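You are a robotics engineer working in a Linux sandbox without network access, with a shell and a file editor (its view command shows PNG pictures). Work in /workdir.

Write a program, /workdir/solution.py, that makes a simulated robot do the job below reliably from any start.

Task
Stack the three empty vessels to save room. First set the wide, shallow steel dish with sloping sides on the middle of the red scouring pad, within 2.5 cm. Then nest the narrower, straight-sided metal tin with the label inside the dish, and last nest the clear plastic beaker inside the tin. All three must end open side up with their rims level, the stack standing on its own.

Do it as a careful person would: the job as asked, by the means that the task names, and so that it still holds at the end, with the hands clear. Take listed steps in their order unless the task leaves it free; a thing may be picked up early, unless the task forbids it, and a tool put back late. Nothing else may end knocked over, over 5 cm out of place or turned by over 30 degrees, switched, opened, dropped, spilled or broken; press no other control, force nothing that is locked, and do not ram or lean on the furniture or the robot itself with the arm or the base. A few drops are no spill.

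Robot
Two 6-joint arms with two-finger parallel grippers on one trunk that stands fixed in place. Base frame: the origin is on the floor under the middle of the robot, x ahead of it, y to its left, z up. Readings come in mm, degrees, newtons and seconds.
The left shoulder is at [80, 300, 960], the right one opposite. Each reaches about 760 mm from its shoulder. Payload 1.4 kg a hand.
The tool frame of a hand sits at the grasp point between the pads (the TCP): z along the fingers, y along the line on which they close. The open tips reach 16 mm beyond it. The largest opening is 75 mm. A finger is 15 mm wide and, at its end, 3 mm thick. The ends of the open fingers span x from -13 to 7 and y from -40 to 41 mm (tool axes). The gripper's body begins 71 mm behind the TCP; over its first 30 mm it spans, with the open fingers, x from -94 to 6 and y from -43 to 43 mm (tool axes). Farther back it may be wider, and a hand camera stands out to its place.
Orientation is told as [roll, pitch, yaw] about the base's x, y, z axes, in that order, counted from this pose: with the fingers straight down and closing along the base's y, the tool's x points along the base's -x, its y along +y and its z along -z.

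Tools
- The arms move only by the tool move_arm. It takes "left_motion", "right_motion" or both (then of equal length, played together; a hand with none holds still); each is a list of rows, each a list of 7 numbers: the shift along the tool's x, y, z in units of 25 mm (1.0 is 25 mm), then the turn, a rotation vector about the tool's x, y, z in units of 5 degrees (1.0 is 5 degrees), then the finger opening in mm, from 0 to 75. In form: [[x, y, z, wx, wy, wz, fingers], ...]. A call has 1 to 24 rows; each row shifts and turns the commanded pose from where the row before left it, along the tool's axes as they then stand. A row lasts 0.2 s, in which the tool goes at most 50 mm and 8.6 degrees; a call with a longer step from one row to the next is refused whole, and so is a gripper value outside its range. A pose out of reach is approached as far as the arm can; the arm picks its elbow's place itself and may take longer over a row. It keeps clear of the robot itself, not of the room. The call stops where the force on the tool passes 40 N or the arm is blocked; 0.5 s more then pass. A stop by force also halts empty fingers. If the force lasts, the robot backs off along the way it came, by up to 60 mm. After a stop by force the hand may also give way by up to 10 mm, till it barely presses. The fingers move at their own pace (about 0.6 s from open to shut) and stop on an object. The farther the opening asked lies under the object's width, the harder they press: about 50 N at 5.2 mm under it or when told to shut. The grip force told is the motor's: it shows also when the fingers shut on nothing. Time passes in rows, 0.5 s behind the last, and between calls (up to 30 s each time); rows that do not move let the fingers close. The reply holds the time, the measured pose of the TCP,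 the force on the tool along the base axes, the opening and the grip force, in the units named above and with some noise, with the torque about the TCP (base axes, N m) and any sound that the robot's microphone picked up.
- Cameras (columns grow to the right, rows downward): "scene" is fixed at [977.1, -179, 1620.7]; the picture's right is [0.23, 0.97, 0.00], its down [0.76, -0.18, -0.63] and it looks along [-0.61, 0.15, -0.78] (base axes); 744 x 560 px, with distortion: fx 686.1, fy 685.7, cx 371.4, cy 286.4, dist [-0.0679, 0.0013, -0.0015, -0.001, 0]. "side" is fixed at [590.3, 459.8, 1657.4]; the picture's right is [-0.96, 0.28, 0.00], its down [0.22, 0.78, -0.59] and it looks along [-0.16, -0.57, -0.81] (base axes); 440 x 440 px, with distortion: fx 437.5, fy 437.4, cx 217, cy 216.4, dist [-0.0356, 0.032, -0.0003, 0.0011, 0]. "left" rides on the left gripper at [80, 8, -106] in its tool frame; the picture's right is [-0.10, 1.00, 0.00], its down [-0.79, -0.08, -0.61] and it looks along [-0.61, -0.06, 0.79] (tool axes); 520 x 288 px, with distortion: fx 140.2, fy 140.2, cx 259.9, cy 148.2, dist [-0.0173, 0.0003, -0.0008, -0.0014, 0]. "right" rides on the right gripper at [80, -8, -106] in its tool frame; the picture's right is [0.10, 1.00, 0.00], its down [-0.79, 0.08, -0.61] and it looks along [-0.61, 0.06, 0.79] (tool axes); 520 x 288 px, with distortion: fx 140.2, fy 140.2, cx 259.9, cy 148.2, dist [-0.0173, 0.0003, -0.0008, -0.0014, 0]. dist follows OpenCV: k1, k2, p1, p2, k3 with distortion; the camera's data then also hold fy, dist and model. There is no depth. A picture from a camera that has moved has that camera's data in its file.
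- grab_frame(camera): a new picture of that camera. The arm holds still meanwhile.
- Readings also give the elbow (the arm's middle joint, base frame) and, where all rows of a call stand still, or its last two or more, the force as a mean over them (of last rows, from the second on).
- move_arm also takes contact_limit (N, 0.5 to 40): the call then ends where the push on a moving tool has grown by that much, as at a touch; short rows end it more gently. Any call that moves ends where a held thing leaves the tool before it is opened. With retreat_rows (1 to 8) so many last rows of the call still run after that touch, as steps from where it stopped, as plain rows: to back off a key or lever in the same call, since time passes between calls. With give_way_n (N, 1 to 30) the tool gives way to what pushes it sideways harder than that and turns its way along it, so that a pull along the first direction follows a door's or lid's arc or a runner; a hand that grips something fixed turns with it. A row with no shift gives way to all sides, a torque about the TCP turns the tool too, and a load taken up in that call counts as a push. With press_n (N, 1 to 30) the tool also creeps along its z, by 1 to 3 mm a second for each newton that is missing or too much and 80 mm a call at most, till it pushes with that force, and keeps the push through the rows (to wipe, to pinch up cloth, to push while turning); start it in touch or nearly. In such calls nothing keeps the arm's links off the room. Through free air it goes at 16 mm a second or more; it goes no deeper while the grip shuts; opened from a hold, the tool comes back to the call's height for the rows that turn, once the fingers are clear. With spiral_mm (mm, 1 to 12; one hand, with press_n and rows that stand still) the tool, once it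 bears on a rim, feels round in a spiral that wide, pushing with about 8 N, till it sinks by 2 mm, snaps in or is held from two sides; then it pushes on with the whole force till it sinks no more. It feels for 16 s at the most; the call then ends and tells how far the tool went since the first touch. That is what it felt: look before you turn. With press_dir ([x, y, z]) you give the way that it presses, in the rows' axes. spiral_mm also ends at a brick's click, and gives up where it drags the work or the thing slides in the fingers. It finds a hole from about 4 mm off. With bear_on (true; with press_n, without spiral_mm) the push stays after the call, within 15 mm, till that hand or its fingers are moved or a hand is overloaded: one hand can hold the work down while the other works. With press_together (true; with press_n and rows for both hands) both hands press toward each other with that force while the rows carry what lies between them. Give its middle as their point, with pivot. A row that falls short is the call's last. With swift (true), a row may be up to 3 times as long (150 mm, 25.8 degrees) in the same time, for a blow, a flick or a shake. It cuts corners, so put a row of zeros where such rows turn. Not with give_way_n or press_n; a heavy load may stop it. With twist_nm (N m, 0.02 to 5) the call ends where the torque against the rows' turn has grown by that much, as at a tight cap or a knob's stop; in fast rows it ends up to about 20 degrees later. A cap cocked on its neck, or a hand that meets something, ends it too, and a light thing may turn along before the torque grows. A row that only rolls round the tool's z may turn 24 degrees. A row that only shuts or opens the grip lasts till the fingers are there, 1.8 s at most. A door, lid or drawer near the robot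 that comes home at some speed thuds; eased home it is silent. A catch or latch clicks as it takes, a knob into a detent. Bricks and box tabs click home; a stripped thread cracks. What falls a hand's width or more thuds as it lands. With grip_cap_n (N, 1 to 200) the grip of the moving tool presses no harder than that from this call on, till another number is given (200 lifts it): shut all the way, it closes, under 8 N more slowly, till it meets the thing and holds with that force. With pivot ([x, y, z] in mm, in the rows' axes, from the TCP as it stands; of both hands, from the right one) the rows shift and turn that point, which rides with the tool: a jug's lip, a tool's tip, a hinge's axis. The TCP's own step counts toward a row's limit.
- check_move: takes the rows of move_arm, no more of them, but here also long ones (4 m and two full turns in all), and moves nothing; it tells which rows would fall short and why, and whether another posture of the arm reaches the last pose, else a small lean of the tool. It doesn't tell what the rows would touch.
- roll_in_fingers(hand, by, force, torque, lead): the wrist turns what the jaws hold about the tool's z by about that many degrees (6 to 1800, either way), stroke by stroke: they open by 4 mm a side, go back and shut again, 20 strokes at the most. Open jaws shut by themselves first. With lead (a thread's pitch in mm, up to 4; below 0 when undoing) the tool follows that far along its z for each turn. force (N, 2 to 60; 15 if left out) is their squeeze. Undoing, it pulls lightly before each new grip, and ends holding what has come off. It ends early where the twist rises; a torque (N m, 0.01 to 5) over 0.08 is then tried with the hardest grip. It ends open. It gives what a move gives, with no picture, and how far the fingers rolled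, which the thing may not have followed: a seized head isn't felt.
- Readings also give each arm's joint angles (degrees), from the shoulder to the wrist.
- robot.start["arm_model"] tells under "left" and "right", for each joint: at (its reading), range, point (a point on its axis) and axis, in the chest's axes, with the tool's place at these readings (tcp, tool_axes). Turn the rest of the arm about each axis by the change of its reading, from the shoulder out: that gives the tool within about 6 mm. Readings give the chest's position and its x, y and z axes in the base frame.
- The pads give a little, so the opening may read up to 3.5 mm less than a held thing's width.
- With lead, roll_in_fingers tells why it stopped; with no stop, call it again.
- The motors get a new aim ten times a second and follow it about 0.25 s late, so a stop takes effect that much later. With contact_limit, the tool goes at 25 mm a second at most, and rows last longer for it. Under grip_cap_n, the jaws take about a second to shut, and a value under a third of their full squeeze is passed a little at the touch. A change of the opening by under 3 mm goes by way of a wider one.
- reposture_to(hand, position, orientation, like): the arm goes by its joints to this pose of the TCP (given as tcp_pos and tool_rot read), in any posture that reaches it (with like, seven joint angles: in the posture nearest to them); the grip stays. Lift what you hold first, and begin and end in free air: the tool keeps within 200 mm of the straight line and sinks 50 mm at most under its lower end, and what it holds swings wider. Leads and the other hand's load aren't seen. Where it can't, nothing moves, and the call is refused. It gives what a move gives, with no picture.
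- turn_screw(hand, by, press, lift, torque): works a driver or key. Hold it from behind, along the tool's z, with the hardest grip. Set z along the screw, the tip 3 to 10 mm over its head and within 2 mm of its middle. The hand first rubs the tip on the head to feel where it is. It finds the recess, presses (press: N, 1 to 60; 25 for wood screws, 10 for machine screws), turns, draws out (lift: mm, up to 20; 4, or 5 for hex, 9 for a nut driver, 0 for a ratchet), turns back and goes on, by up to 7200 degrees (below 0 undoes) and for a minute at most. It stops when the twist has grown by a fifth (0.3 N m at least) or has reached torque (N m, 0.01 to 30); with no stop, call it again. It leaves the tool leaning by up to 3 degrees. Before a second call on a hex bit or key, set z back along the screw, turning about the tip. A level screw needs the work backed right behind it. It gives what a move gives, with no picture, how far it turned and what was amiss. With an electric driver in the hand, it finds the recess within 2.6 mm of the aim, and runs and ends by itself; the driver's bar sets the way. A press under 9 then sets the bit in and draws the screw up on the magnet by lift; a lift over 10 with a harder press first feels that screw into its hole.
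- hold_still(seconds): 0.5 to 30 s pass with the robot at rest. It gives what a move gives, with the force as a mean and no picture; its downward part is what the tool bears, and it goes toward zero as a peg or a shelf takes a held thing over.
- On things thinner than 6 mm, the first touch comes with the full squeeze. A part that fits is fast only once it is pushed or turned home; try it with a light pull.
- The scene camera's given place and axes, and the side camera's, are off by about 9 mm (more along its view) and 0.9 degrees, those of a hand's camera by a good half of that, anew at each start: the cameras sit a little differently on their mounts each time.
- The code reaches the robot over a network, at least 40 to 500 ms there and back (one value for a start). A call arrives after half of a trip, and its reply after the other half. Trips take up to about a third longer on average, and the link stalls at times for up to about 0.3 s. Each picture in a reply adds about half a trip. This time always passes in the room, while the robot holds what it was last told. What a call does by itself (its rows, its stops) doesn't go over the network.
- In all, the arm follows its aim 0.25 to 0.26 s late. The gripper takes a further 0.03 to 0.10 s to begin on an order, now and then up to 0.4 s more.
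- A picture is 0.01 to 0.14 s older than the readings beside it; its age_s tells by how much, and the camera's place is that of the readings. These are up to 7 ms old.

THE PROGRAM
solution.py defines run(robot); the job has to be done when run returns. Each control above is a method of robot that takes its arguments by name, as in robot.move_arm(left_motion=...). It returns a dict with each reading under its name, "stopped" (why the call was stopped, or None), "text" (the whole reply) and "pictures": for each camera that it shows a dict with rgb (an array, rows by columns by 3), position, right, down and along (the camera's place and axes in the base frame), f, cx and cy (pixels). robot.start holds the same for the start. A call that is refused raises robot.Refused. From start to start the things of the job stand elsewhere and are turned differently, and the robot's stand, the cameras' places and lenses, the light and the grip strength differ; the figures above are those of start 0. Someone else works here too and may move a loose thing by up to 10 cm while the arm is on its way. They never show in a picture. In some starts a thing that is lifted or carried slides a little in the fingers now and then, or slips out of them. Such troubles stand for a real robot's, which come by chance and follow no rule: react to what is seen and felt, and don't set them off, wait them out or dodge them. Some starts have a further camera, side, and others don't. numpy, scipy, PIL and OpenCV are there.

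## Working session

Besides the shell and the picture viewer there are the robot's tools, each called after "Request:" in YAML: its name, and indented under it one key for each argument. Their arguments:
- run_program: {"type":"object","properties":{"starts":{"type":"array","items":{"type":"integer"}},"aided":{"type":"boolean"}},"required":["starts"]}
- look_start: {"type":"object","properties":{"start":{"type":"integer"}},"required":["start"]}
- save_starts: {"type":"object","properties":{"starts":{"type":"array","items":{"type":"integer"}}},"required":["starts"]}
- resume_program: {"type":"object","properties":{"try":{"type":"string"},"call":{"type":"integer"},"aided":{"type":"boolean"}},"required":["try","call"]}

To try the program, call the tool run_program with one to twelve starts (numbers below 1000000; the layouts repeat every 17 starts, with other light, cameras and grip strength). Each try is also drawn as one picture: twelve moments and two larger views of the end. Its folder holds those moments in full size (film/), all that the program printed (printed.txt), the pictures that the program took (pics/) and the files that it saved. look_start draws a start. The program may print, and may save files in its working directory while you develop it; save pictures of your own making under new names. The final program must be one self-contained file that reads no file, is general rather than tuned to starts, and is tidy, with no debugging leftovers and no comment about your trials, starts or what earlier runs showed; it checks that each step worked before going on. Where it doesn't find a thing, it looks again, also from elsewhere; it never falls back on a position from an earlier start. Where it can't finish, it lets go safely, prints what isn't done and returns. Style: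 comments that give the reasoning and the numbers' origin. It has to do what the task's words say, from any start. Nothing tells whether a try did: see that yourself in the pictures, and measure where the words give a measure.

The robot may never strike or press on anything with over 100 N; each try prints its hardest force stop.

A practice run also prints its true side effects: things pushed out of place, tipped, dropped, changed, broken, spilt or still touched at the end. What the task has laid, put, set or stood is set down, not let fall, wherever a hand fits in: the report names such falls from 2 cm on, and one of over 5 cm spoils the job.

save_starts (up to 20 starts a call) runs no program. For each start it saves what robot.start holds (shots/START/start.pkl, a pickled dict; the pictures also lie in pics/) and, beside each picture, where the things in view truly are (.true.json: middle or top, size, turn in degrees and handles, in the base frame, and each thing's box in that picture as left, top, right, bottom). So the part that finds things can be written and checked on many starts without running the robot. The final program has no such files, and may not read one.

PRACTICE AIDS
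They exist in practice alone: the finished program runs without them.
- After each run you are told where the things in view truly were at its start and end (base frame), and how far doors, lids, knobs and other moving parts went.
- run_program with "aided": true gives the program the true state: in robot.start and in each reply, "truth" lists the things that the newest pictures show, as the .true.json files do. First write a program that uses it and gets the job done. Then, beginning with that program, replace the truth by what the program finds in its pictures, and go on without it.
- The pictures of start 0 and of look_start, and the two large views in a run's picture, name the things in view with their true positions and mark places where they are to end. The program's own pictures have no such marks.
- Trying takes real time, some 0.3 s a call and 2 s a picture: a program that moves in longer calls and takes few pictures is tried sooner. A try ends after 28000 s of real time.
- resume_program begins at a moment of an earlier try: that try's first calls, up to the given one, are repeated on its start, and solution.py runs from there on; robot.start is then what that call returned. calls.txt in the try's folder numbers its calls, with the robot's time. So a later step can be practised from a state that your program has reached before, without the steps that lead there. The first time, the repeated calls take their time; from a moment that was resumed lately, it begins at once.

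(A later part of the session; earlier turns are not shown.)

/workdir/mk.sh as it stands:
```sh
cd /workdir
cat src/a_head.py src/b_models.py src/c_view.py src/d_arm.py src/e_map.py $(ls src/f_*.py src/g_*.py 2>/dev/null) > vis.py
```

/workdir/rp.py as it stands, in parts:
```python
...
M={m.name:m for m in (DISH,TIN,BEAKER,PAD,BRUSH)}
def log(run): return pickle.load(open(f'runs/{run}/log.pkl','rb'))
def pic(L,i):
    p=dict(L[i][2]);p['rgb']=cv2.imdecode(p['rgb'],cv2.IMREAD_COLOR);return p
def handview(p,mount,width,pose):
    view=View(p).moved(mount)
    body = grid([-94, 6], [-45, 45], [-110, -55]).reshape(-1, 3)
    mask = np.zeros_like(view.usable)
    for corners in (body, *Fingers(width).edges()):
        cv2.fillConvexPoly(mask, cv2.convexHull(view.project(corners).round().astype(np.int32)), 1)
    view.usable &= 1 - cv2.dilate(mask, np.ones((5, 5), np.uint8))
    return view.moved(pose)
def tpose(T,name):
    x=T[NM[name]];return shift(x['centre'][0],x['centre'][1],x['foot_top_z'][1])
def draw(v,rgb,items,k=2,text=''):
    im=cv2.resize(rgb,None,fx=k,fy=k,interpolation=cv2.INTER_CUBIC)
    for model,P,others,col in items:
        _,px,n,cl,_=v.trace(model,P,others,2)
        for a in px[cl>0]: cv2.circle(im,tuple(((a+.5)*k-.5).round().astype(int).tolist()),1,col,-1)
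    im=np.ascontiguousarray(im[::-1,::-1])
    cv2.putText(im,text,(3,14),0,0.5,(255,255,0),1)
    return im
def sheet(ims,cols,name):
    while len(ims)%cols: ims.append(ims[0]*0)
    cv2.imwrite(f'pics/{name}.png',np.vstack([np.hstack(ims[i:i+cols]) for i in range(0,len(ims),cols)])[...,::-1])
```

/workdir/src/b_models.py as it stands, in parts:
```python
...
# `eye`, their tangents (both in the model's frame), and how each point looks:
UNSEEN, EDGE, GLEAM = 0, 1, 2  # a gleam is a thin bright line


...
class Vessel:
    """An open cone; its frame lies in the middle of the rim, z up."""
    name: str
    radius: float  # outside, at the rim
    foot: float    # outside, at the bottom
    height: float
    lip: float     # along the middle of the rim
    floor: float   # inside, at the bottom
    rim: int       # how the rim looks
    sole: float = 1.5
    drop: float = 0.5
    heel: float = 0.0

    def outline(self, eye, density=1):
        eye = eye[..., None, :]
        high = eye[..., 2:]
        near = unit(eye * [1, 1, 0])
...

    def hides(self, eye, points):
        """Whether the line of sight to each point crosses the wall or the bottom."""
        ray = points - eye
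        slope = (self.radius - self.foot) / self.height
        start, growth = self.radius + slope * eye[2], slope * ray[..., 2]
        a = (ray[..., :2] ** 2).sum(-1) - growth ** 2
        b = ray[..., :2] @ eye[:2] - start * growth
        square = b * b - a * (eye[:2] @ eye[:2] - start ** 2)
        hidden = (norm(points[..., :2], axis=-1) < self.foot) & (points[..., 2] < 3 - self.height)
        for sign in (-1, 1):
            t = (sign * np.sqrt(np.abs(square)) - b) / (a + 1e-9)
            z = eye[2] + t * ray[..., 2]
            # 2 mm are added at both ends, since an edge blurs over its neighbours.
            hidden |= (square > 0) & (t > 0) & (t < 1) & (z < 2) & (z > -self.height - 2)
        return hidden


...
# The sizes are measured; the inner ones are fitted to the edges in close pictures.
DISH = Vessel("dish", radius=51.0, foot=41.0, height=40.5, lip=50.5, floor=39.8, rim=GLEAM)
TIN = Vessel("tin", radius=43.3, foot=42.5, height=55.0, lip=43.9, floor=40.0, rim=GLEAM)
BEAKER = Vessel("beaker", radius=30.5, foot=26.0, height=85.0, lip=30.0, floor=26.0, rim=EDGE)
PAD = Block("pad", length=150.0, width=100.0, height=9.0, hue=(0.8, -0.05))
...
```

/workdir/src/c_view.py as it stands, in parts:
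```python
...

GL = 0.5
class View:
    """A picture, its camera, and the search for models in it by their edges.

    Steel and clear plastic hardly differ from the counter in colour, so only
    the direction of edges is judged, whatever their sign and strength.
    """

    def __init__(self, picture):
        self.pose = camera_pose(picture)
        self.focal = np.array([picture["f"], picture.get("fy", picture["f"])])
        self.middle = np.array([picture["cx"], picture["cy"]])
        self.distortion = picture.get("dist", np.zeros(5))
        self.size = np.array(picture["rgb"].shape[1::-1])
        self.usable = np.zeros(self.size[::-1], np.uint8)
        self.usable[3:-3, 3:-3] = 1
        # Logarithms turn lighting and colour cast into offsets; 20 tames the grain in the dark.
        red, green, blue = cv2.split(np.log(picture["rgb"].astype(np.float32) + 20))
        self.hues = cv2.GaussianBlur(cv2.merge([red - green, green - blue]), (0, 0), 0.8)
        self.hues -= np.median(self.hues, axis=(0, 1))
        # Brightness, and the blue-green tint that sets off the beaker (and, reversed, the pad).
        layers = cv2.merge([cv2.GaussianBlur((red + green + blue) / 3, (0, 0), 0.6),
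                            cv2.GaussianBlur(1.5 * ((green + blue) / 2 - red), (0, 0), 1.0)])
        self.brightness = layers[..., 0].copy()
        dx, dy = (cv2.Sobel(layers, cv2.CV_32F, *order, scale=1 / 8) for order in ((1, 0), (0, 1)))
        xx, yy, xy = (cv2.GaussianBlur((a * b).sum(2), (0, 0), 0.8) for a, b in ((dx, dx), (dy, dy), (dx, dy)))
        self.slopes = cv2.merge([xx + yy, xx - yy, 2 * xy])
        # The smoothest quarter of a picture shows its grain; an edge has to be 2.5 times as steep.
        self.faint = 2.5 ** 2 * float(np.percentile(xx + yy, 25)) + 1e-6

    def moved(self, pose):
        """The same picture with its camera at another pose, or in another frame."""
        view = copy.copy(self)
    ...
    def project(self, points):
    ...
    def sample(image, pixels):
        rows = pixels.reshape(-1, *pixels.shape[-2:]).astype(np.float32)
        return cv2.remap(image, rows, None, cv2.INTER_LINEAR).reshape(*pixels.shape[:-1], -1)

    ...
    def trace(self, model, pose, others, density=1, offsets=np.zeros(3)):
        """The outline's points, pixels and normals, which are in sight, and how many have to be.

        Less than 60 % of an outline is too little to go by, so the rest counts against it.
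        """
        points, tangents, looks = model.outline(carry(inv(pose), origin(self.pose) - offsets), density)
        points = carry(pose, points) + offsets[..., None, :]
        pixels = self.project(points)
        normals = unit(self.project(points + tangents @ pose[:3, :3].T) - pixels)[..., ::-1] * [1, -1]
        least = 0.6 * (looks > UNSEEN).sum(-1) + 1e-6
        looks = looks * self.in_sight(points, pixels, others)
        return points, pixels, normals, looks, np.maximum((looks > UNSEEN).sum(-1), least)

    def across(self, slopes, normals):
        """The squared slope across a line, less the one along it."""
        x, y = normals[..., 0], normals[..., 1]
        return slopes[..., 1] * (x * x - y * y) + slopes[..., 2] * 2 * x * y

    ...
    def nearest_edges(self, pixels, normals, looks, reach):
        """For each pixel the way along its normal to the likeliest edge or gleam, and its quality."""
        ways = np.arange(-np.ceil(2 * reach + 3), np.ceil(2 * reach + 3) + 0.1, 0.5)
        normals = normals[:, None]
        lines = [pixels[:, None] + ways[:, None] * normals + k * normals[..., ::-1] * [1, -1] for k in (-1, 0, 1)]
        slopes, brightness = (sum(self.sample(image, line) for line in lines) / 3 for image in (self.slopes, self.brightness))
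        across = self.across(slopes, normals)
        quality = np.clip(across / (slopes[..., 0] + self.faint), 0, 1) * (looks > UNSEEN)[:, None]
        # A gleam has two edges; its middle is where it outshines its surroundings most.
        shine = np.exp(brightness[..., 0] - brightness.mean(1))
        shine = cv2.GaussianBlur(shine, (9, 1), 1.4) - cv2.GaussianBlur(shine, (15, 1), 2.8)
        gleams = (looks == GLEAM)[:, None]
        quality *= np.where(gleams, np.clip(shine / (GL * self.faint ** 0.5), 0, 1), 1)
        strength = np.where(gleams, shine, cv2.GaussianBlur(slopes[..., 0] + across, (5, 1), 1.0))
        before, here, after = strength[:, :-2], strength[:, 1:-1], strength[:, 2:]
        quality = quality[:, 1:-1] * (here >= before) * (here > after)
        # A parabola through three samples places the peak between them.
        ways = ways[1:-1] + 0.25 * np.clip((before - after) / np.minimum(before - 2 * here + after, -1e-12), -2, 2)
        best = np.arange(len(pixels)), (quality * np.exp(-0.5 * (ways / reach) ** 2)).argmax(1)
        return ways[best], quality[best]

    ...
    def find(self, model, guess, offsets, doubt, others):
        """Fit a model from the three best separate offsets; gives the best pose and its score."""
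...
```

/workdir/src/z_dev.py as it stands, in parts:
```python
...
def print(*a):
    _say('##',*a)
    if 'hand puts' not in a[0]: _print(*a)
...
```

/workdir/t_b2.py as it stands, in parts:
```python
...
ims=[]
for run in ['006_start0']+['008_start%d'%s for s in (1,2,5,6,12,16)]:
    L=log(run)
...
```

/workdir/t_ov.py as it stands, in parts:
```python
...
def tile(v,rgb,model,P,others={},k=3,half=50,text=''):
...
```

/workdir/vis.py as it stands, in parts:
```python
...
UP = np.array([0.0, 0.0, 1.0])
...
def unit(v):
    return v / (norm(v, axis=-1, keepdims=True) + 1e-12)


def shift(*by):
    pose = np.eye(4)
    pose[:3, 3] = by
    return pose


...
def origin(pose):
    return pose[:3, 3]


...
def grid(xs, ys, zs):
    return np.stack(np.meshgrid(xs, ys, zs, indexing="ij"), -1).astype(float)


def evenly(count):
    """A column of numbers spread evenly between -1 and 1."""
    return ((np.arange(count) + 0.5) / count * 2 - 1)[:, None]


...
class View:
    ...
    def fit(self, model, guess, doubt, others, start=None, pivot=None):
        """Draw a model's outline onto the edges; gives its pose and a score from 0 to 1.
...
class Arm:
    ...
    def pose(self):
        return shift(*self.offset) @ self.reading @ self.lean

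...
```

View /workdir/pics/b1.png

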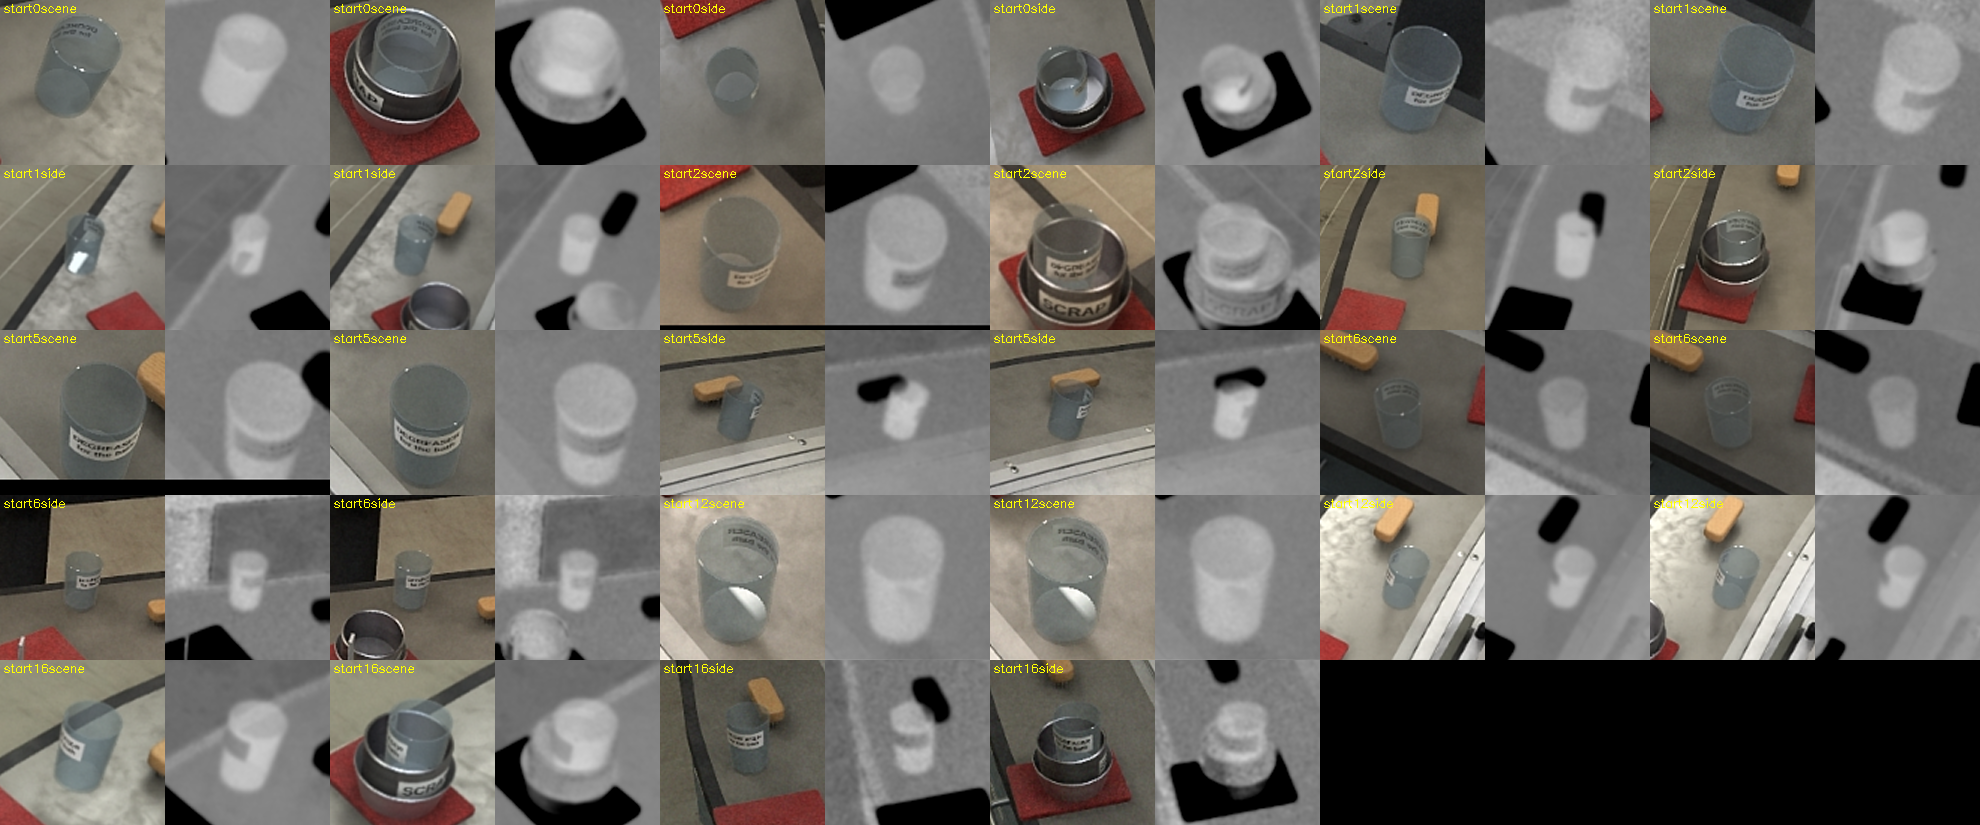

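```bash
cd /workdir && for r in 006_start0 008_start1 008_start2 008_start6 008_start12 008_start16; do echo $r; grep -E "plan|sight (dish|tin|pad)" runs/$r/dev.txt | sed -E 's/ +/ /g; s/corr \[[^]]*\] \[[^]]*\]//; s/\|.*//; s/ (dish|tin|pad)\[.*//; s/n[36] //; s/^ ?[0-9.]+ //; s/sight //; s/off //; s/\. / /g; s/\.\]/]/g' | awk '/plan/{printf "\n%s: ",$0;next}{printf "%s; ",$0}' | cut -c1-330 | head -7; echo; done
```

```text
006_start0

plan dish left -1 40 None: dish 0.56  [-1 -2 1] [-1.7 -1.9 0.8]; dish 0.51 moved  [-1 -2 4] [-1.2 -1.8 0.4]; dish 0.61  [-0 -2 3] [-2.1 -1.8 1.2]; dish 0.62  [ 2 -2 4] [-1.9 -1.5 1.1]; pad 0.85  [-4 1 7] [-1.1 -1.6 0.4] ; pad 0.81  [-3 2 7] [-1.1 -1.6 0.4] ; pad 0.83  [-3 4 7] [-1 -1.6 0.4] ; 
plan tin right 1 55 None: tin 0.77  [ -0 -2 -17] [-0.8 4.7 1 ]; tin 0.68  [ 1 0 -20] [-0.6 4.8 0.7]; dish 0.59  [ 10 -6 -23] [ 0 5.3 -0.2] ; dish 0.50  [ 12 -6 -24] [-0.2 5.6 0 ] ; 
plan beaker left 0 40 None: 
plan beaker left 0 45 None: tin 0.57  [-8 9 -7] [-0.2 -1 -0.3] ; tin 0.57  [-8 6 -9] [-0.9 -0.1 0.3] ; 

008_start1

plan dish right -1 55 None: dish 0.52  [ 3 -1 -2] [ 1.1 -0.1 -1.5]; dish 0.50  [ 1 -4 -0] [ 1.4 -0.7 -2.3]; pad 0.83  [-1 -3 -1] [ 1.1 -0.8 -1.9] ; pad 0.86  [ 1 -2 -3] [ 0.7 -0.4 -1.3] ; 
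plan tin right -1 60 None: tin 0.71  [ 4 4 -3] [ 1 0.1 -1.8]; tin 0.60  [ 4 4 -3] [ 1 0.1 -1.7]; dish 0.54  [ 8 -0 -5] [ 1.4 -0.1 -2.3] ; dish 0.56  [ 8 0 -6] [ 1.6 0.8 -2.6] ; dish 0.60  [ 8 3 -5] [ 1.5 0.8 -2.5] ; dish 0.48  [ 7 3 -6] [ 1.5 0.5 -2.5] ; 
plan beaker right 0 70 None: 

008_start2

plan dish left 1 40 None: dish 0.57  [ 11 14 -10] [ 0.1 3.3 -1 ]; dish 0.60  [ 11 16 -10] [-0.3 3 -0.7]; pad 0.93  [ 1 9 -7] [ 0 2.6 -0.8] ; pad 0.92  [ 2 8 -7] [-0 2.7 -0.8] ; 
plan tin right 1 55 None: tin 0.69  [ 7 3 -20] [-0.7 6.2 0.7]; tin 0.57  [ 5 10 -25] [-1 6.7 1.1]; dish 0.60  [ 19 -10 -32] [-1.2 7.2 1.3] ; dish 0.60  [ 20 -11 -33] [-1.3 7.1 1.5] ; dish 0.56  [ 20 -11 -35] [-1.4 7.2 1.7] ; dish 0.52  [ 19 -9 -34] [-1.3 7.5 1.5] ; 
plan beaker left 0 40 None: 
plan beaker left 0 40 None: tin 0.54  [ 6 12 -10] [-0.3 4.4 -0.5] ; tin 0.54  [ 4 15 -9] [ 0.9 3.3 -1.7] ; tin 0.56  [ 4 16 -8] [ 1.1 3.5 -1.8] ; 

008_start6

plan dish right 1 40 None: dish 0.52  [-7 13 -0] [ 0.2 -0.3 -0.1]; dish 0.58  [-6 15 -0] [ 0.4 -0.1 -0.3]; pad 0.96  [-8 7 2] [ 0.3 0 -0.3] ; pad 0.95  [-8 7 2] [ 0.4 0.2 -0.4] ; 
plan tin right -1 45 None: tin 0.73  [-6 20 -1] [ 0.5 0.2 -0.5]; tin 0.69  [-7 19 -1] [ 0.3 0.3 -0.3]; dish 0.50  [-3 10 -6] [ 0.5 0.2 -0.5] ; dish 0.52  [-5 9 -3] [ 0.6 -0.4 -0.6] ; dish 0.52  [-5 11 -4] [ 0.6 -0.4 -0.6] ; dish 0.57  [-4 12 -4] [ 0.5 0.2 -0.5] ; dish 0.53  [-5 12 -5] [ 0.6 -0.2 -0.6] ; 
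plan beaker right 0 55 None: 
plan beaker right 0 50 None: 
plan beaker right 0 50 None: 
plan tin right 1 55 [ 652 -292 855]: tin 0.64  [-7 6 -3] [ 0.5 0.8 -0.3]; tin 0.63  [-6 6 -5] [ 0.8 0.9 -0.7]; 

008_start12

plan dish right -1 40 None: dish 0.52  [-8 9 -1] [ 0.1 -1.9 -0.7]; dish 0.55  [-12 4 3] [ 0.2 -2.4 -0.9]; pad 0.84  [-13 -3 4] [ 0.3 -1.5 -0.7] ; pad 0.94  [-13 -2 3] [ 0.5 -1.6 -0.9] ; pad 0.95  [-14 0 3] [ 0.3 -1.6 -0.8] ; pad 0.89  [-14 -0 3] [ 0.2 -1.7 -0.7] ; 
plan tin right 1 60 None: tin 0.71  [-9 8 2] [ 0.6 -1.2 -1.3]; tin 0.62  [-8 9 1] [ 0.5 -1.2 -1.3]; dish 0.59  [-4 4 -2] [ 0.6 -0.9 -1.4] ; dish 0.56  [-3 4 -2] [ 0.6 -0.9 -1.3] ; dish 0.49  [-3 4 -2] [ 0.5 -0.5 -1.3] ; 
plan beaker left 0 65 None: 
plan beaker left 0 65 None: 
plan beaker left 0 70 None: 
plan beaker left 0 65 None: 

008_start16

plan dish left 1 40 None: dish 0.50  [ 6 4 -10] [-1.7 2.3 0.6]; dish 0.55  [ 7 5 -10] [-2.1 2.4 0.9]; pad 0.90  [ 1 1 -6] [-2.2 1.9 1.3] ; pad 0.88  [ 1 1 -7] [-2.4 1.7 1.4] ; 
plan tin right 1 55 [592 22 855]: tin 0.73  [ 2 -3 5] [ 1 -1.8 -1.4]; tin 0.63  [ 2 -1 4] [ 1 -1.7 -1.4]; 
plan tin left -1 40 None: tin 0.81  [ 8 7 -9] [-2.4 3.2 1.4]; tin 0.69  [ 9 8 -10] [-2.2 3.2 1.3]; dish 0.62  [ 10 2 -12] [-2.3 2.7 1.3] ; dish 0.54  [ 11 2 -12] [-2.1 3.1 1.2] ; 
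plan beaker left 0 40 None: 
plan tin left -1 40 [592 82 855]: tin 0.53  [13 4 -9] [-3.2 6.2 2.4]; tin 0.61  [ 9 5 -11] [-2.8 6.3 2 ]; 
plan dish left -1 40 None: dish 0.61  [ 13 3 -10] [-2.8 3.4 1.2]; dish 0.61  [12 2 -9] [-2.5 3.8 1 ]; pad 0.72  [ 5 3 -5] [-2.8 3.5 1.2] ; pad 0.67  [ 0 4 -5] [-2.7 3.4 1.1] ; pad 0.69  [ 1 4 -5] [-2.7 3.4 1.1] ; 
```

```bash
cd /workdir && awk '/plan dish/{f=1} /plan tin/{exit} f' runs/008_start6/dev.txt | cut -c1-250; awk '/plan tin/{f=1} /plan beaker/{exit} f' runs/008_start12/dev.txt | cut -c1-250 | tail -28
```

```text
  16.0 plan dish right 1 40 None
  16.0 ## The right hand puts the dish on the pad.
  39.7   went right [-0.5 -3.9 -2.5] 0.4
  39.7  sight dish 0.52 n3  corr [-7.4 13.  -0.2] [ 0.2 -0.3 -0.1] off [-7. 13. -0.] [ 0.2 -0.3 -0.1]  dish[648, -365, 800, 841] t0
  43.6   settle n1 [-0.8  1.1 -0.8] 0.1 st464
  43.6  sight dish 0.58 n3  corr [ 1.   2.4 -0.1] [ 0.2  0.3 -0.2] off [-6. 15. -0.] [ 0.4 -0.1 -0.3]  dish[648, -365, 800, 841] t0
  46.1   settle n1 [ 0.1 -0.5  0.1] 0.3 st461
  48.5   settle n0 [ 0.4 -0.7 -0.5] 0.2 st455
  50.2   fingers 0 -> 4.2 moved [-0.3  0.2 -1.6] dish[652, -364, 800, 841] t0 tin[500, -505, 800, 855] t0 beaker[501, -11, 800, 885] t0
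  52.3  load 0.65 w 4.2 d [-2.8  1.1  1.6] [-0.9 -0.3 -1.3] dish[651, -364, 822, 865] t1
  57.2   went right [-1.  -0.6  0.3] 0.4
  57.2  load 0.65 w 4.2 d [ 0.1 -0.2 -0.4] [-0.  -0.1  0.2] dish[633, -139, 838, 880] t0
  57.2  sight pad 0.96 n3  corr [-2.  -8.4  2.3] [-0.1  0.1  0. ] off [-8.  7.  2.] [ 0.3  0.  -0.3] | load rel [-4.  -9.  72.6] tilt [ 0.4 -0.4] | dish[633, -139, 838, 880] t0 pad[632, -132, 800, 809] t0
  61.9   settle n2 [-1.1 -0.5 -1.3] 0.5 st469
  61.9  load 0.66 w 4.2 d [-0.1  0.3 -0. ] [-0.1  0.  -0. ] dish[635, -131, 817, 860] t1
  61.9  sight pad 0.95 n3  corr [ 0.3  0.3 -0.5] [ 0.1  0.2 -0.1] off [-8.  7.  2.] [ 0.4  0.2 -0.4] | load rel [-1.7  0.4 51.4] tilt [0.7 0.6] | dish[635, -131, 817, 860] t1 pad[632, -132, 800, 809] t0
  64.2    down [-0.7  0.1  9.5] want 3.0 got 1.2 dish[636, -131, 817, 859] t1
  65.7    down [-0.2  0.3  6.6] want 3.0 got 2.9 dish[636, -131, 814, 856] t1
  67.2    down [-0.   0.7  4. ] want 3.0 got 2.6 dish[636, -130, 811, 853] t1
  68.7    down [0.4 1.1 1.5] want 3.0 got 2.5 dish[637, -130, 809, 851] t1
  70.3    down [1.4 1.5 1.2] want 3.0 got 0.3 dish[638, -129, 809, 851] t1
  71.8    down [1.8 2.  0.4] want 3.0 got 0.8 dish[638, -129, 808, 850] t1
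  73.4    down [ 2.5  1.7 -0.5] want 3.0 got 0.9 dish[639, -129, 807, 850] t1
  77.1   fingers 24.2 -> 24.1 moved [-0.2  0.6  0.2] dish[641, -129, 809, 850] t0 tin[500, -505, 800, 855] t0 beaker[501, -11, 800, 885] t0
  84.3   went right [-0.7 -1.2  2.2] 0.7
  84.3 survey pad[629, -120, 809] t0.0 dish[638, -119, 850] t0.5 tin[498, -491, 855] t1.7 beaker[502, -1, 885] t2.8 brush[564, 132, 834] t0.0
  84.3   true pad[633, -132, 800, 809] t0 dish[641, -129, 809, 850] t0 tin[500, -505, 800, 855] t0 beaker[501, -11, 800, 885] t0 brush[575, 129, 800, 834] t0
  92.9  sight tin 0.71 n3  corr [ 5.   8.8 -1.7] [ 0.4  0.5 -0.7] off [-9.  8.  2.] [ 0.6 -1.2 -1.3]  tin[705, -438, 800, 855] t0
  95.9   settle n1 [0.3 1.7 2.5] 0.3 st473
  95.9  sight tin 0.62 n3  corr [ 0.3  0.9 -0.1] [-0.  -0.   0.1] off [-8.  9.  1.] [ 0.5 -1.2 -1.3]  tin[705, -438, 800, 855] t0
  97.7   settle n1 [0.3 0.3 1.7] 0.4 st471
  99.7   settle n0 [ 0.7 -1.1 -0.4] 0.3 st468
 101.2   fingers 0 -> 5.1 moved [ 0.5 -0.6  0.9] dish[611, -84, 809, 850] t0 tin[715, -439, 800, 857] t1 beaker[698, 92, 800, 885] t0
 103.0  load 0.65 w 5.1 d [-1.5  2.6  4.2] [-1.6 -5.5 -0.2] tin[709, -437, 812, 871] t3
 108.4   went right [-2.9 -0.9 -2.1] 0.7
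 108.4  load 0.48 w 4.6 d [ 0.1 -0.7  1.4] [-0.9 -2.8  0.6] tin[613, -90, 871, 928] t1
 108.4  sight dish 0.59 n3  corr [ 4.9 -4.8 -3.1] [ 0.1  0.4 -0.1] off [-4.  4. -2.] [ 0.6 -0.9 -1.4] | load rel [ 1.9 -6.1 77.7] tilt [-1.2 -2.2] | tin[613, -90, 871, 928] t1 dish[611, -84, 809, 850] t0
 110.4   settle n1 [-1.4  0.9  0.5] 0.4 st432
 110.4  load 0.50 w 4.6 d [0.4 0.4 0.2] [ 0.1  0.5 -0.1] tin[608, -84, 860, 919] t3
 110.4  sight dish 0.56 n3  corr [0.4 0.1 0.2] [-0.1 -0.   0.1] off [-3.  4. -2.] [ 0.6 -0.9 -1.3] | load rel [-2.3  0.9 68. ] tilt [ 0.3 -0.2] | tin[608, -84, 860, 919] t3 dish[611, -84, 809, 850] t0
 113.4   settle n2 [-0.1  0.1 -1.4] 0.1 st432
 113.4  load 0.50 w 4.6 d [ 0.  -0.   0.2] [-0.1  0.1 -0. ] tin[609, -85, 858, 918] t3
 113.4  sight dish 0.49 n3  corr [ 0.2 -0.1 -0.4] [-0.   0.4  0. ] off [-3.  4. -2.] [ 0.5 -0.5 -1.3] | load rel [-0.9  0.1 66. ] tilt [0.5 0.1] | tin[609, -85, 858, 918] t3 dish[611, -84, 809, 850] t0
 115.5    down [-0.9 -1.6 21.5] want 15.0 got 14.6 tin[608, -86, 845, 904] t2
 117.3    down [0.5 0.2 7.1] want 15.0 got 14.4 tin[610, -85, 831, 890] t2
 118.6    down [0.8 1.1 4.4] want 3.0 got 2.7 tin[610, -84, 828, 887] t2
 119.8    down [0.9 1.2 2.1] want 3.0 got 2.3 tin[611, -84, 827, 885] t2
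 120.9    down [ 1.   0.7 -0.5] want 3.0 got 2.6 tin[611, -84, 824, 882] t1
 122.1    down [ 1.2  0.7 -0.7] want 3.0 got 0.2 tin[611, -84, 824, 882] t1
 123.3    down [ 1.7  1.6 -1.3] want 3.0 got 0.6 tin[611, -83, 824, 881] t1
 124.4    down [ 2.8  1.7 -2.1] want 3.0 got 0.8 tin[613, -83, 823, 880] t1
 127.3   fingers 24.6 -> 24.6 moved [2.5 1.4 1.9] dish[613, -83, 809, 850] t0 tin[613, -83, 824, 881] t1 beaker[698, 92, 800, 885] t0
 133.7   went right [ 3.1 -3.3  4.3] 1.3
 133.7 survey pad[596, -82, 809] t0.1 dish[607, -76, 850] t1.2 tin[606, -76, 879] t0.5 beaker[690, 96, 885] t0.8 brush[620, 220, 834] t0.0
 133.7   true pad[604, -88, 800, 809] t0 dish[613, -83, 809, 850] t0 tin[613, -83, 824, 881] t1 beaker[698, 92, 800, 885] t0 brush[625, 215, 800, 834] t0
```

```bash
cd /workdir && python - <<'E'
import re
p='src/b_models.py';s=open(p).read()
s=s.replace('''UNSEEN, EDGE, GLEAM = 0, 1, 2  # a gleam is a thin bright line
''','''UNSEEN = 0
EDGE = 1   # a step of brightness or colour, of either sign
GLEAM = 2  # a thin bright line, as on a steel rim
TINT = 3   # the border of clear plastic: whatever lies behind it looks bluer
''')
old=s[s.index('    rim: int       # how'):s.index('    def hides')]
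new='''    clear: bool

    def outline(self, eye, density=1):
        eye = eye[..., None, :]
        high = eye[..., 2:]
        near = unit(eye * [1, 1, 0])
        side = np.cross(UP, near)
        slope = (self.radius - self.foot) / self.height
        # The outer wall faces the eye within this angle to either side.
        facing = np.arccos(np.clip((self.radius + slope * high) / norm(eye[..., :2], axis=-1, keepdims=True), -1, 1))

        def ring(angle, radius, depth):
            c, s = np.cos(angle), np.sin(angle)
            return radius * (c * near + s * side) - depth * UP, c * side - s * near

        wall = (TINT if self.clear else EDGE) * (facing > 0.3)
        parts = [(*ring(facing * evenly(14 * density), self.foot, self.height), wall)]
        for sign in (-1, 1):
            depth = self.height * (0.5 + 0.45 * evenly(8 * density))
            flank, _ = ring(sign * facing, self.radius - slope * depth, depth)
            parts.append((flank, unit(flank[..., -1:, :] - flank[..., :1, :]), wall))
        around = np.pi * evenly(32 * density)
        in_front = np.abs(around) < facing
        if self.clear:  # only its silhouette shows
            parts.append((*ring(around, self.lip, 0), TINT * (in_front ^ (high > 0))))
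        else:
            parts.append((*ring(around, self.lip, 0.5), GLEAM * (in_front | (high > 0))))
            depth = self.height - 1.5
            bottom, tangents = ring(np.pi * evenly(16 * density), self.floor, depth)
            in_mouth = bottom + (eye - bottom) * depth / np.maximum(high + depth, 1)
            parts.append((bottom, tangents, EDGE * (high > 0) * (norm(in_mouth, axis=-1, keepdims=True) < self.lip - 4)))
        points, tangents, looks = (np.concatenate(x, -2) for x in zip(*(np.broadcast_arrays(*p) for p in parts)))
        return points, tangents, looks[..., 0]

'''
s=s.replace(old,new)
s=s.replace('floor=39.8, rim=GLEAM','floor=39.8, clear=False').replace('floor=40.0, rim=GLEAM','floor=40.0, clear=False').replace('lip=30.0, floor=26.0, rim=EDGE','lip=30.5, floor=26.0, clear=True')
open(p,'w').write(s)

p='src/c_view.py';s=open(p).read()
s=s.replace("GL = 0.5\n","").replace("GL * self.faint","0.5 * self.faint")
s=s.replace('''        self.faint = 2.5 ** 2 * float(np.percentile(xx + yy, 25)) + 1e-6
''','''        self.faint = 2.5 ** 2 * float(np.percentile(xx + yy, 25)) + 1e-6
        self.tints = cv2.merge([dx[..., 1], dy[..., 1]])
        self.pale = PALE ** 2 * float(np.percentile((self.tints ** 2).sum(2), 25)) + PALE0 ** 2
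''').replace("class View:","PALE=3;PALE0=0.005\nclass View:")
s=s.replace('''        least = 0.6''','''        normals *= np.sign(((pixels.mean(-2, keepdims=True) - pixels) * normals).sum(-1, keepdims=True))  # inward
        least = 0.6''')
old=s[s.index('    def across'):s.index('    def fit')]
new='''    def judge(self, strands, normals, looks):
        """How well the slope of the picture runs across the outline (-1 to 1), and how steep it is.

        The slope is the mean over `strands`, which are arrays of pixels side by side.
        """
        x, y = normals[..., 0], normals[..., 1]
        if (looks == TINT).any():
            slope = np.mean([self.sample(self.tints, pixels) for pixels in strands], 0)
            inward = slope[..., 0] * x + slope[..., 1] * y
            return (inward / np.sqrt((slope ** 2).sum(-1) + self.pale)) ** 3, inward
        slope = np.mean([self.sample(self.slopes, pixels) for pixels in strands], 0)
        across = slope[..., 1] * (x * x - y * y) + slope[..., 2] * 2 * x * y  # less what runs along it
        return across / (slope[..., 0] + self.faint), slope[..., 0] + across

    def scan(self, model, pose, offsets, others):
        """How well the picture's edges run along the outline (-1 to 1), for each offset of the pose."""
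        scores = []
        for some in np.array_split(offsets.reshape(-1, 3), offsets.size // 6000 + 1):
            _, pixels, normals, looks, needed = self.trace(model, pose, others, offsets=some)
            scores.append(((looks > UNSEEN) * self.judge([pixels], normals, looks)[0]).sum(-1) / needed)
        return np.concatenate(scores).reshape(offsets.shape[:-1])

    def nearest_edges(self, pixels, normals, looks, reach):
        """For each pixel the way along its normal to the likeliest edge or gleam, and its quality."""
        ways = np.arange(-np.ceil(2 * reach + 3), np.ceil(2 * reach + 3) + 0.1, 0.5)
        normals = normals[:, None]
        strands = [pixels[:, None] + ways[:, None] * normals + k * normals[..., ::-1] * [1, -1] for k in (-1, 0, 1)]
        agreement, steepness = self.judge(strands, normals, looks)
        quality = np.clip(agreement, 0, 1) * (looks > UNSEEN)[:, None]
        # A gleam has two edges; its middle is where it outshines its surroundings most.
        brightness = np.mean([self.sample(self.brightness, pixels)[..., 0] for pixels in strands], 0)
        shine = np.exp(brightness - brightness.mean(1, keepdims=True))
        shine = cv2.GaussianBlur(shine, (9, 1), 1.4) - cv2.GaussianBlur(shine, (15, 1), 2.8)
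        gleams = (looks == GLEAM)[:, None]
        quality *= np.where(gleams, np.clip(shine / (0.5 * self.faint ** 0.5), 0, 1), 1)
        strength = np.where(gleams, shine, cv2.GaussianBlur(steepness, (5, 1), 1.0))
        before, here, after = strength[:, :-2], strength[:, 1:-1], strength[:, 2:]
        quality = quality[:, 1:-1] * (here >= before) * (here > after)
        # A parabola through three samples places the peak between them.
        ways = ways[1:-1] + 0.25 * np.clip((before - after) / np.minimum(before - 2 * here + after, -1e-12), -2, 2)
        best = np.arange(len(pixels)), (quality * np.exp(-0.5 * (ways / reach) ** 2)).argmax(1)
        return ways[best], quality[best]

'''
s=s.replace(old,new)
open(p,'w').write(s)
E
sh mk.sh; cat > t_b3.py <<'E'
from rp import *
ims=[]
for run in ['006_start0']+['008_start%d'%s for s in (1,2,5,6,12,16)]:
    L=log(run);n=0
    for e in L:
        if e[0]=='sight' and e[3]=='beaker':
            n+=1
            if n>3: break
            _,pi,hand,name,first,vp,ap,mount,width,things,load,held,T=e
            p=pic(L,pi);v=handview(p,mount,width,vp)
            bias=origin(things['pad'])-origin(tpose(T,'pad'))
            known=shift(*bias)@tpose(T,'beaker');others={M[k]:x for k,x in things.items() if k!='beaker'}
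            span=np.arange(-135,136,3);hs=np.arange(-18,19,6);O=grid(span,span,hs)
            P,sc=v.find(BEAKER,known,O,(10,10,10,3,3,3),others)
            # best false
            O2=O.reshape(-1,3);d=norm(v.project(origin(known)-40*UP+O2)-v.project(origin(P)-40*UP),axis=1)
            P2,sc2=v.find(BEAKER,known,O2[d>30],(10,10,10,3,3,3),others)
            t='%s %.2f / %.2f'%(run[4:],sc,sc2);print(t,first,(origin(P)-origin(known)).round(),np.degrees(P[:2,2]).round(1))
            ims.append(draw(v,p['rgb'],[(BEAKER,P,others,(0,255,0)),(BEAKER,P2,others,(255,0,0))],1,'')[110:,40:440].copy());cv2.putText(ims[-1],t,(3,12),0,.45,(255,255,0),1)
sheet(ims,4,'b1')
E
python t_b3.py
```

```text
start0 0.59 / 0.28 True [-0. -4. -1.] [-1.9  0.1]
start0 0.54 / 0.32 False [ 6. -2. -2.] [-0.9  0.7]
start0 0.60 / 0.24 True [ 5. -1. -8.] [-2.3  0.8]
start1 0.69 / 0.41 True [ 6. 10. -4.] [-0.4 -0.5]
start1 0.58 / 0.39 True [12. 13.  2.] [ 1.5 -3.3]
start1 0.69 / 0.36 True [12. 14.  3.] [-0.  -3.2]
start2 0.66 / 0.29 True [ 2.  1. -0.] [-1.5  0.1]
start2 0.57 / 0.28 True [ -4.  -1. -29.] [-1.6 -1. ]
start2 0.33 / 0.35 False [ -50. -137.   11.] [0.9 0.6]
start5 0.82 / 0.23 True [14.  0. -3.] [-1.  -0.8]
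start5 0.84 / 0.26 True [11.  6. 24.] [-0.8 -3.6]
start5 0.84 / 0.38 False [ 45.  -7. -14.] [ 1.5 -1.9]
start6 0.59 / 0.37 True [ 4.  9. -4.] [-0.2  0.2]
start6 0.72 / 0.34 True [ 1.  6. -1.] [-0.3 -0.8]
start6 0.52 / 0.30 False [ 2. -4. -1.] [-2.  -1.7]
start12 0.50 / 0.35 True [ 26. -12.  -7.] [ 0.5 -3.4]
start12 0.44 / 0.44 False [19. -9. -9.] [ 0.2 -1.3]
start12 0.57 / 0.36 True [19. -7. -7.] [-0.3 -1.8]
start16 0.69 / 0.26 True [ 8.  2. -6.] [-1.6 -0.6]
start16 0.64 / 0.23 True [  5.   4. -23.] [-1.1 -3.1]
start16 0.33 / 0.28 False [90. 89. 11.] [ 1.3 -0.2]
```

View /workdir/pics/b1.png

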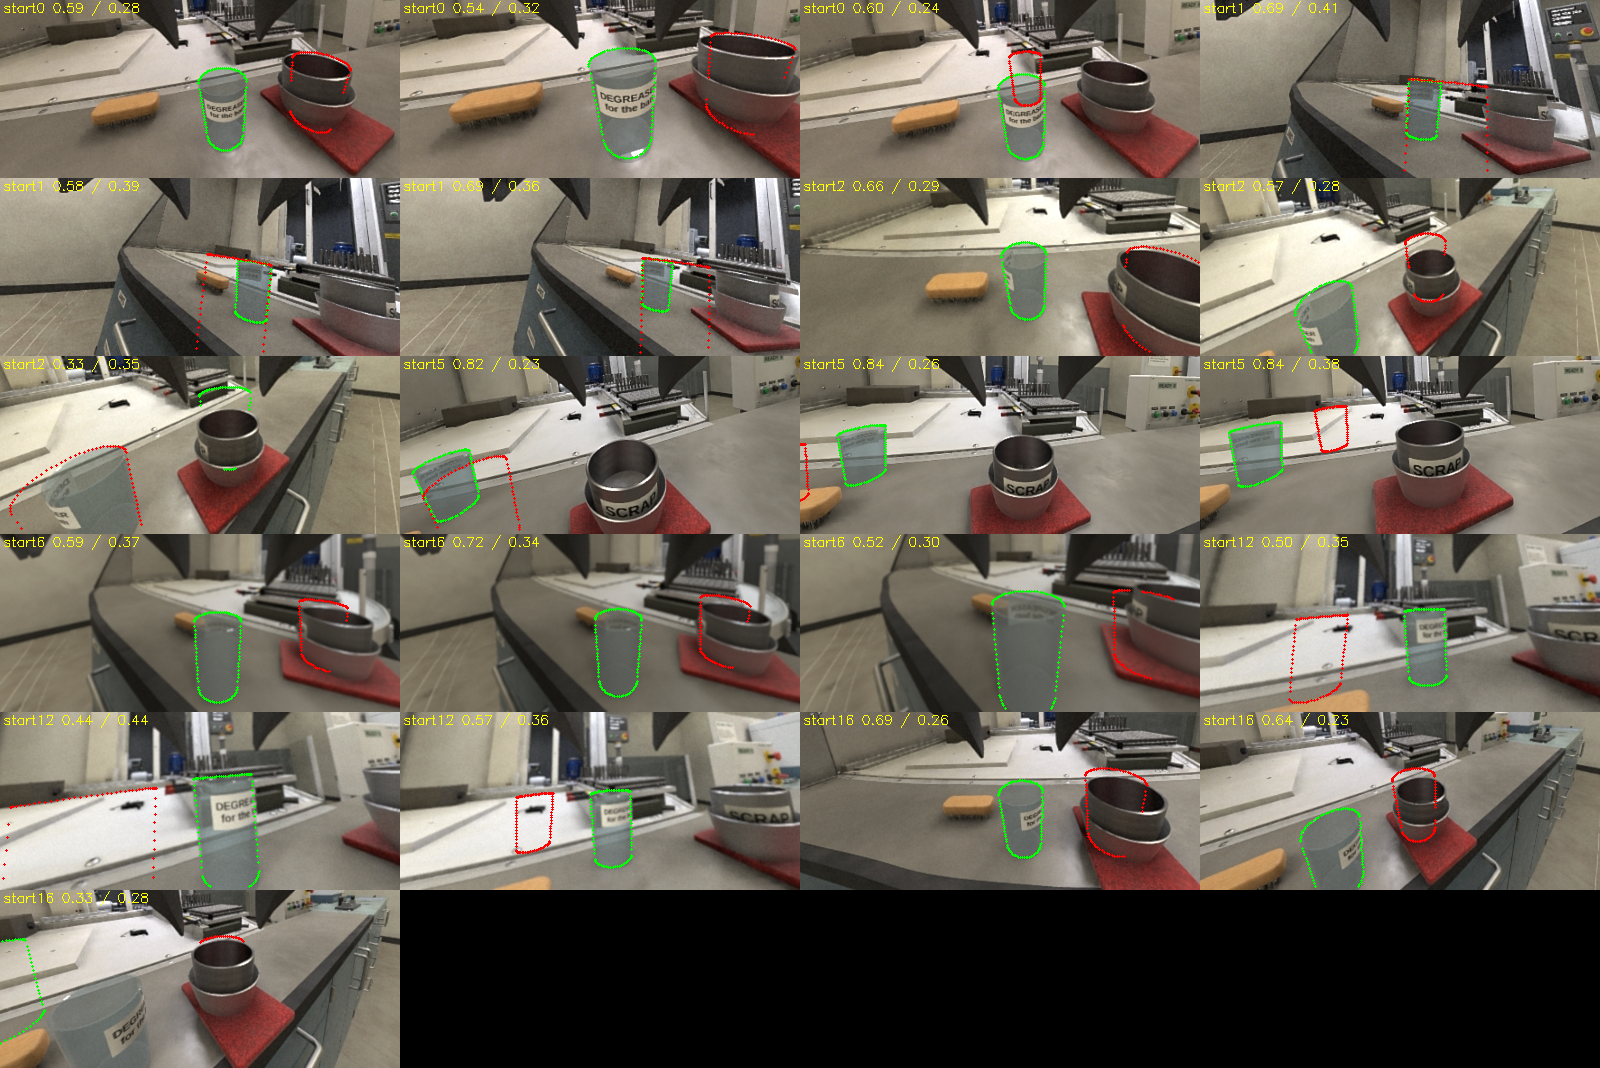

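```bash
cd /workdir && cat > t_b4.py <<'E'
from rp import *
import vis,sys,dataclasses
S=[]
for run in ['006_start0']+['008_start%d'%s for s in (1,2,5,6,12,16)]:
    L=log(run);n=0
    for e in L:
        if e[0]=='sight' and e[3]=='beaker':
            n+=1
            if n>5: break
            _,pi,hand,name,first,vp,ap,mount,width,things,load,held,T=e
            p=pic(L,pi);v=handview(p,mount,width,vp)
            bias=origin(things['pad'])-origin(tpose(T,'pad'))
            known=shift(*bias)@tpose(T,'beaker');others={M[k]:x for k,x in things.items() if k!='beaker'}
            span=np.arange(-45,46,3);hs=np.arange(-30,31,6);O=grid(span,span,hs)
            P,sc=v.find(BEAKER,known,O,(10,10,10,3,3,3),others)
            c=v.project(origin(P)-40*UP)
            if sc>0.42 and abs(c[0]-260)<80: S.append((run,p,mount,width,vp,P,others,sc))
pickle.dump(S,open('beak.pkl','wb'));print(len(S))
for r,f,h in [(30.5,26,85),(31,26,85),(30,26,85),(30.5,25,85),(30.5,27,85),(30.5,26,83),(30.5,26,87),(31.5,26,85),(31,25,85),(30,25,85),(30,27,85),(30.5,26,81)]:
    B=dataclasses.replace(BEAKER,radius=r,lip=r,foot=f,height=h);sc=[];tl=[]
    for run,p,mount,width,vp,P,others,_ in S:
        v=handview(p,mount,width,vp);Q,s=v.fit(B,P,(10,10,10,3,3,3),others);sc.append(s);tl.append(np.degrees(Q[:3,2]@unit((origin(v.pose)-origin(Q))*[1,1,0])))
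    print(r,f,h,'%.3f'%np.mean(sc),'tilt to eye %.1f +- %.1f'%(np.mean(tl),np.std(tl)))
ims=[]
for run,p,mount,width,vp,P,others,_ in S[::2]:
    v=handview(p,mount,width,vp)
    r,g,b=cv2.split(np.log(p['rgb'].astype(np.float32)+20));t=cv2.GaussianBlur((g+b)/2-r,(0,0),.7);t-=np.median(t)
    im=cv2.merge([np.clip(100+t*600,0,255).astype(np.uint8)]*3)
    from t_ov import tile
    ims.append(np.ascontiguousarray(tile(v,im,BEAKER,P,others,k=3,half=58)[1][::-1,::-1]))
sheet(ims,5,'b1')
E
python t_b4.py
```

```text
23
30.5 26 85 0.610 tilt to eye 1.5 +- 1.5
31 26 85 0.613 tilt to eye 1.3 +- 1.4
30 26 85 0.601 tilt to eye 1.8 +- 1.6
30.5 25 85 0.602 tilt to eye 1.0 +- 1.6
30.5 27 85 0.597 tilt to eye 2.2 +- 1.4
30.5 26 83 0.609 tilt to eye 1.5 +- 1.2
30.5 26 87 0.598 tilt to eye 1.6 +- 1.9
31.5 26 85 0.611 tilt to eye 1.0 +- 1.3
31 25 85 0.602 tilt to eye 0.6 +- 1.5
30 25 85 0.596 tilt to eye 1.2 +- 1.8
30 27 85 0.587 tilt to eye 2.3 +- 1.6
30.5 26 81 0.592 tilt to eye 1.3 +- 1.3
```

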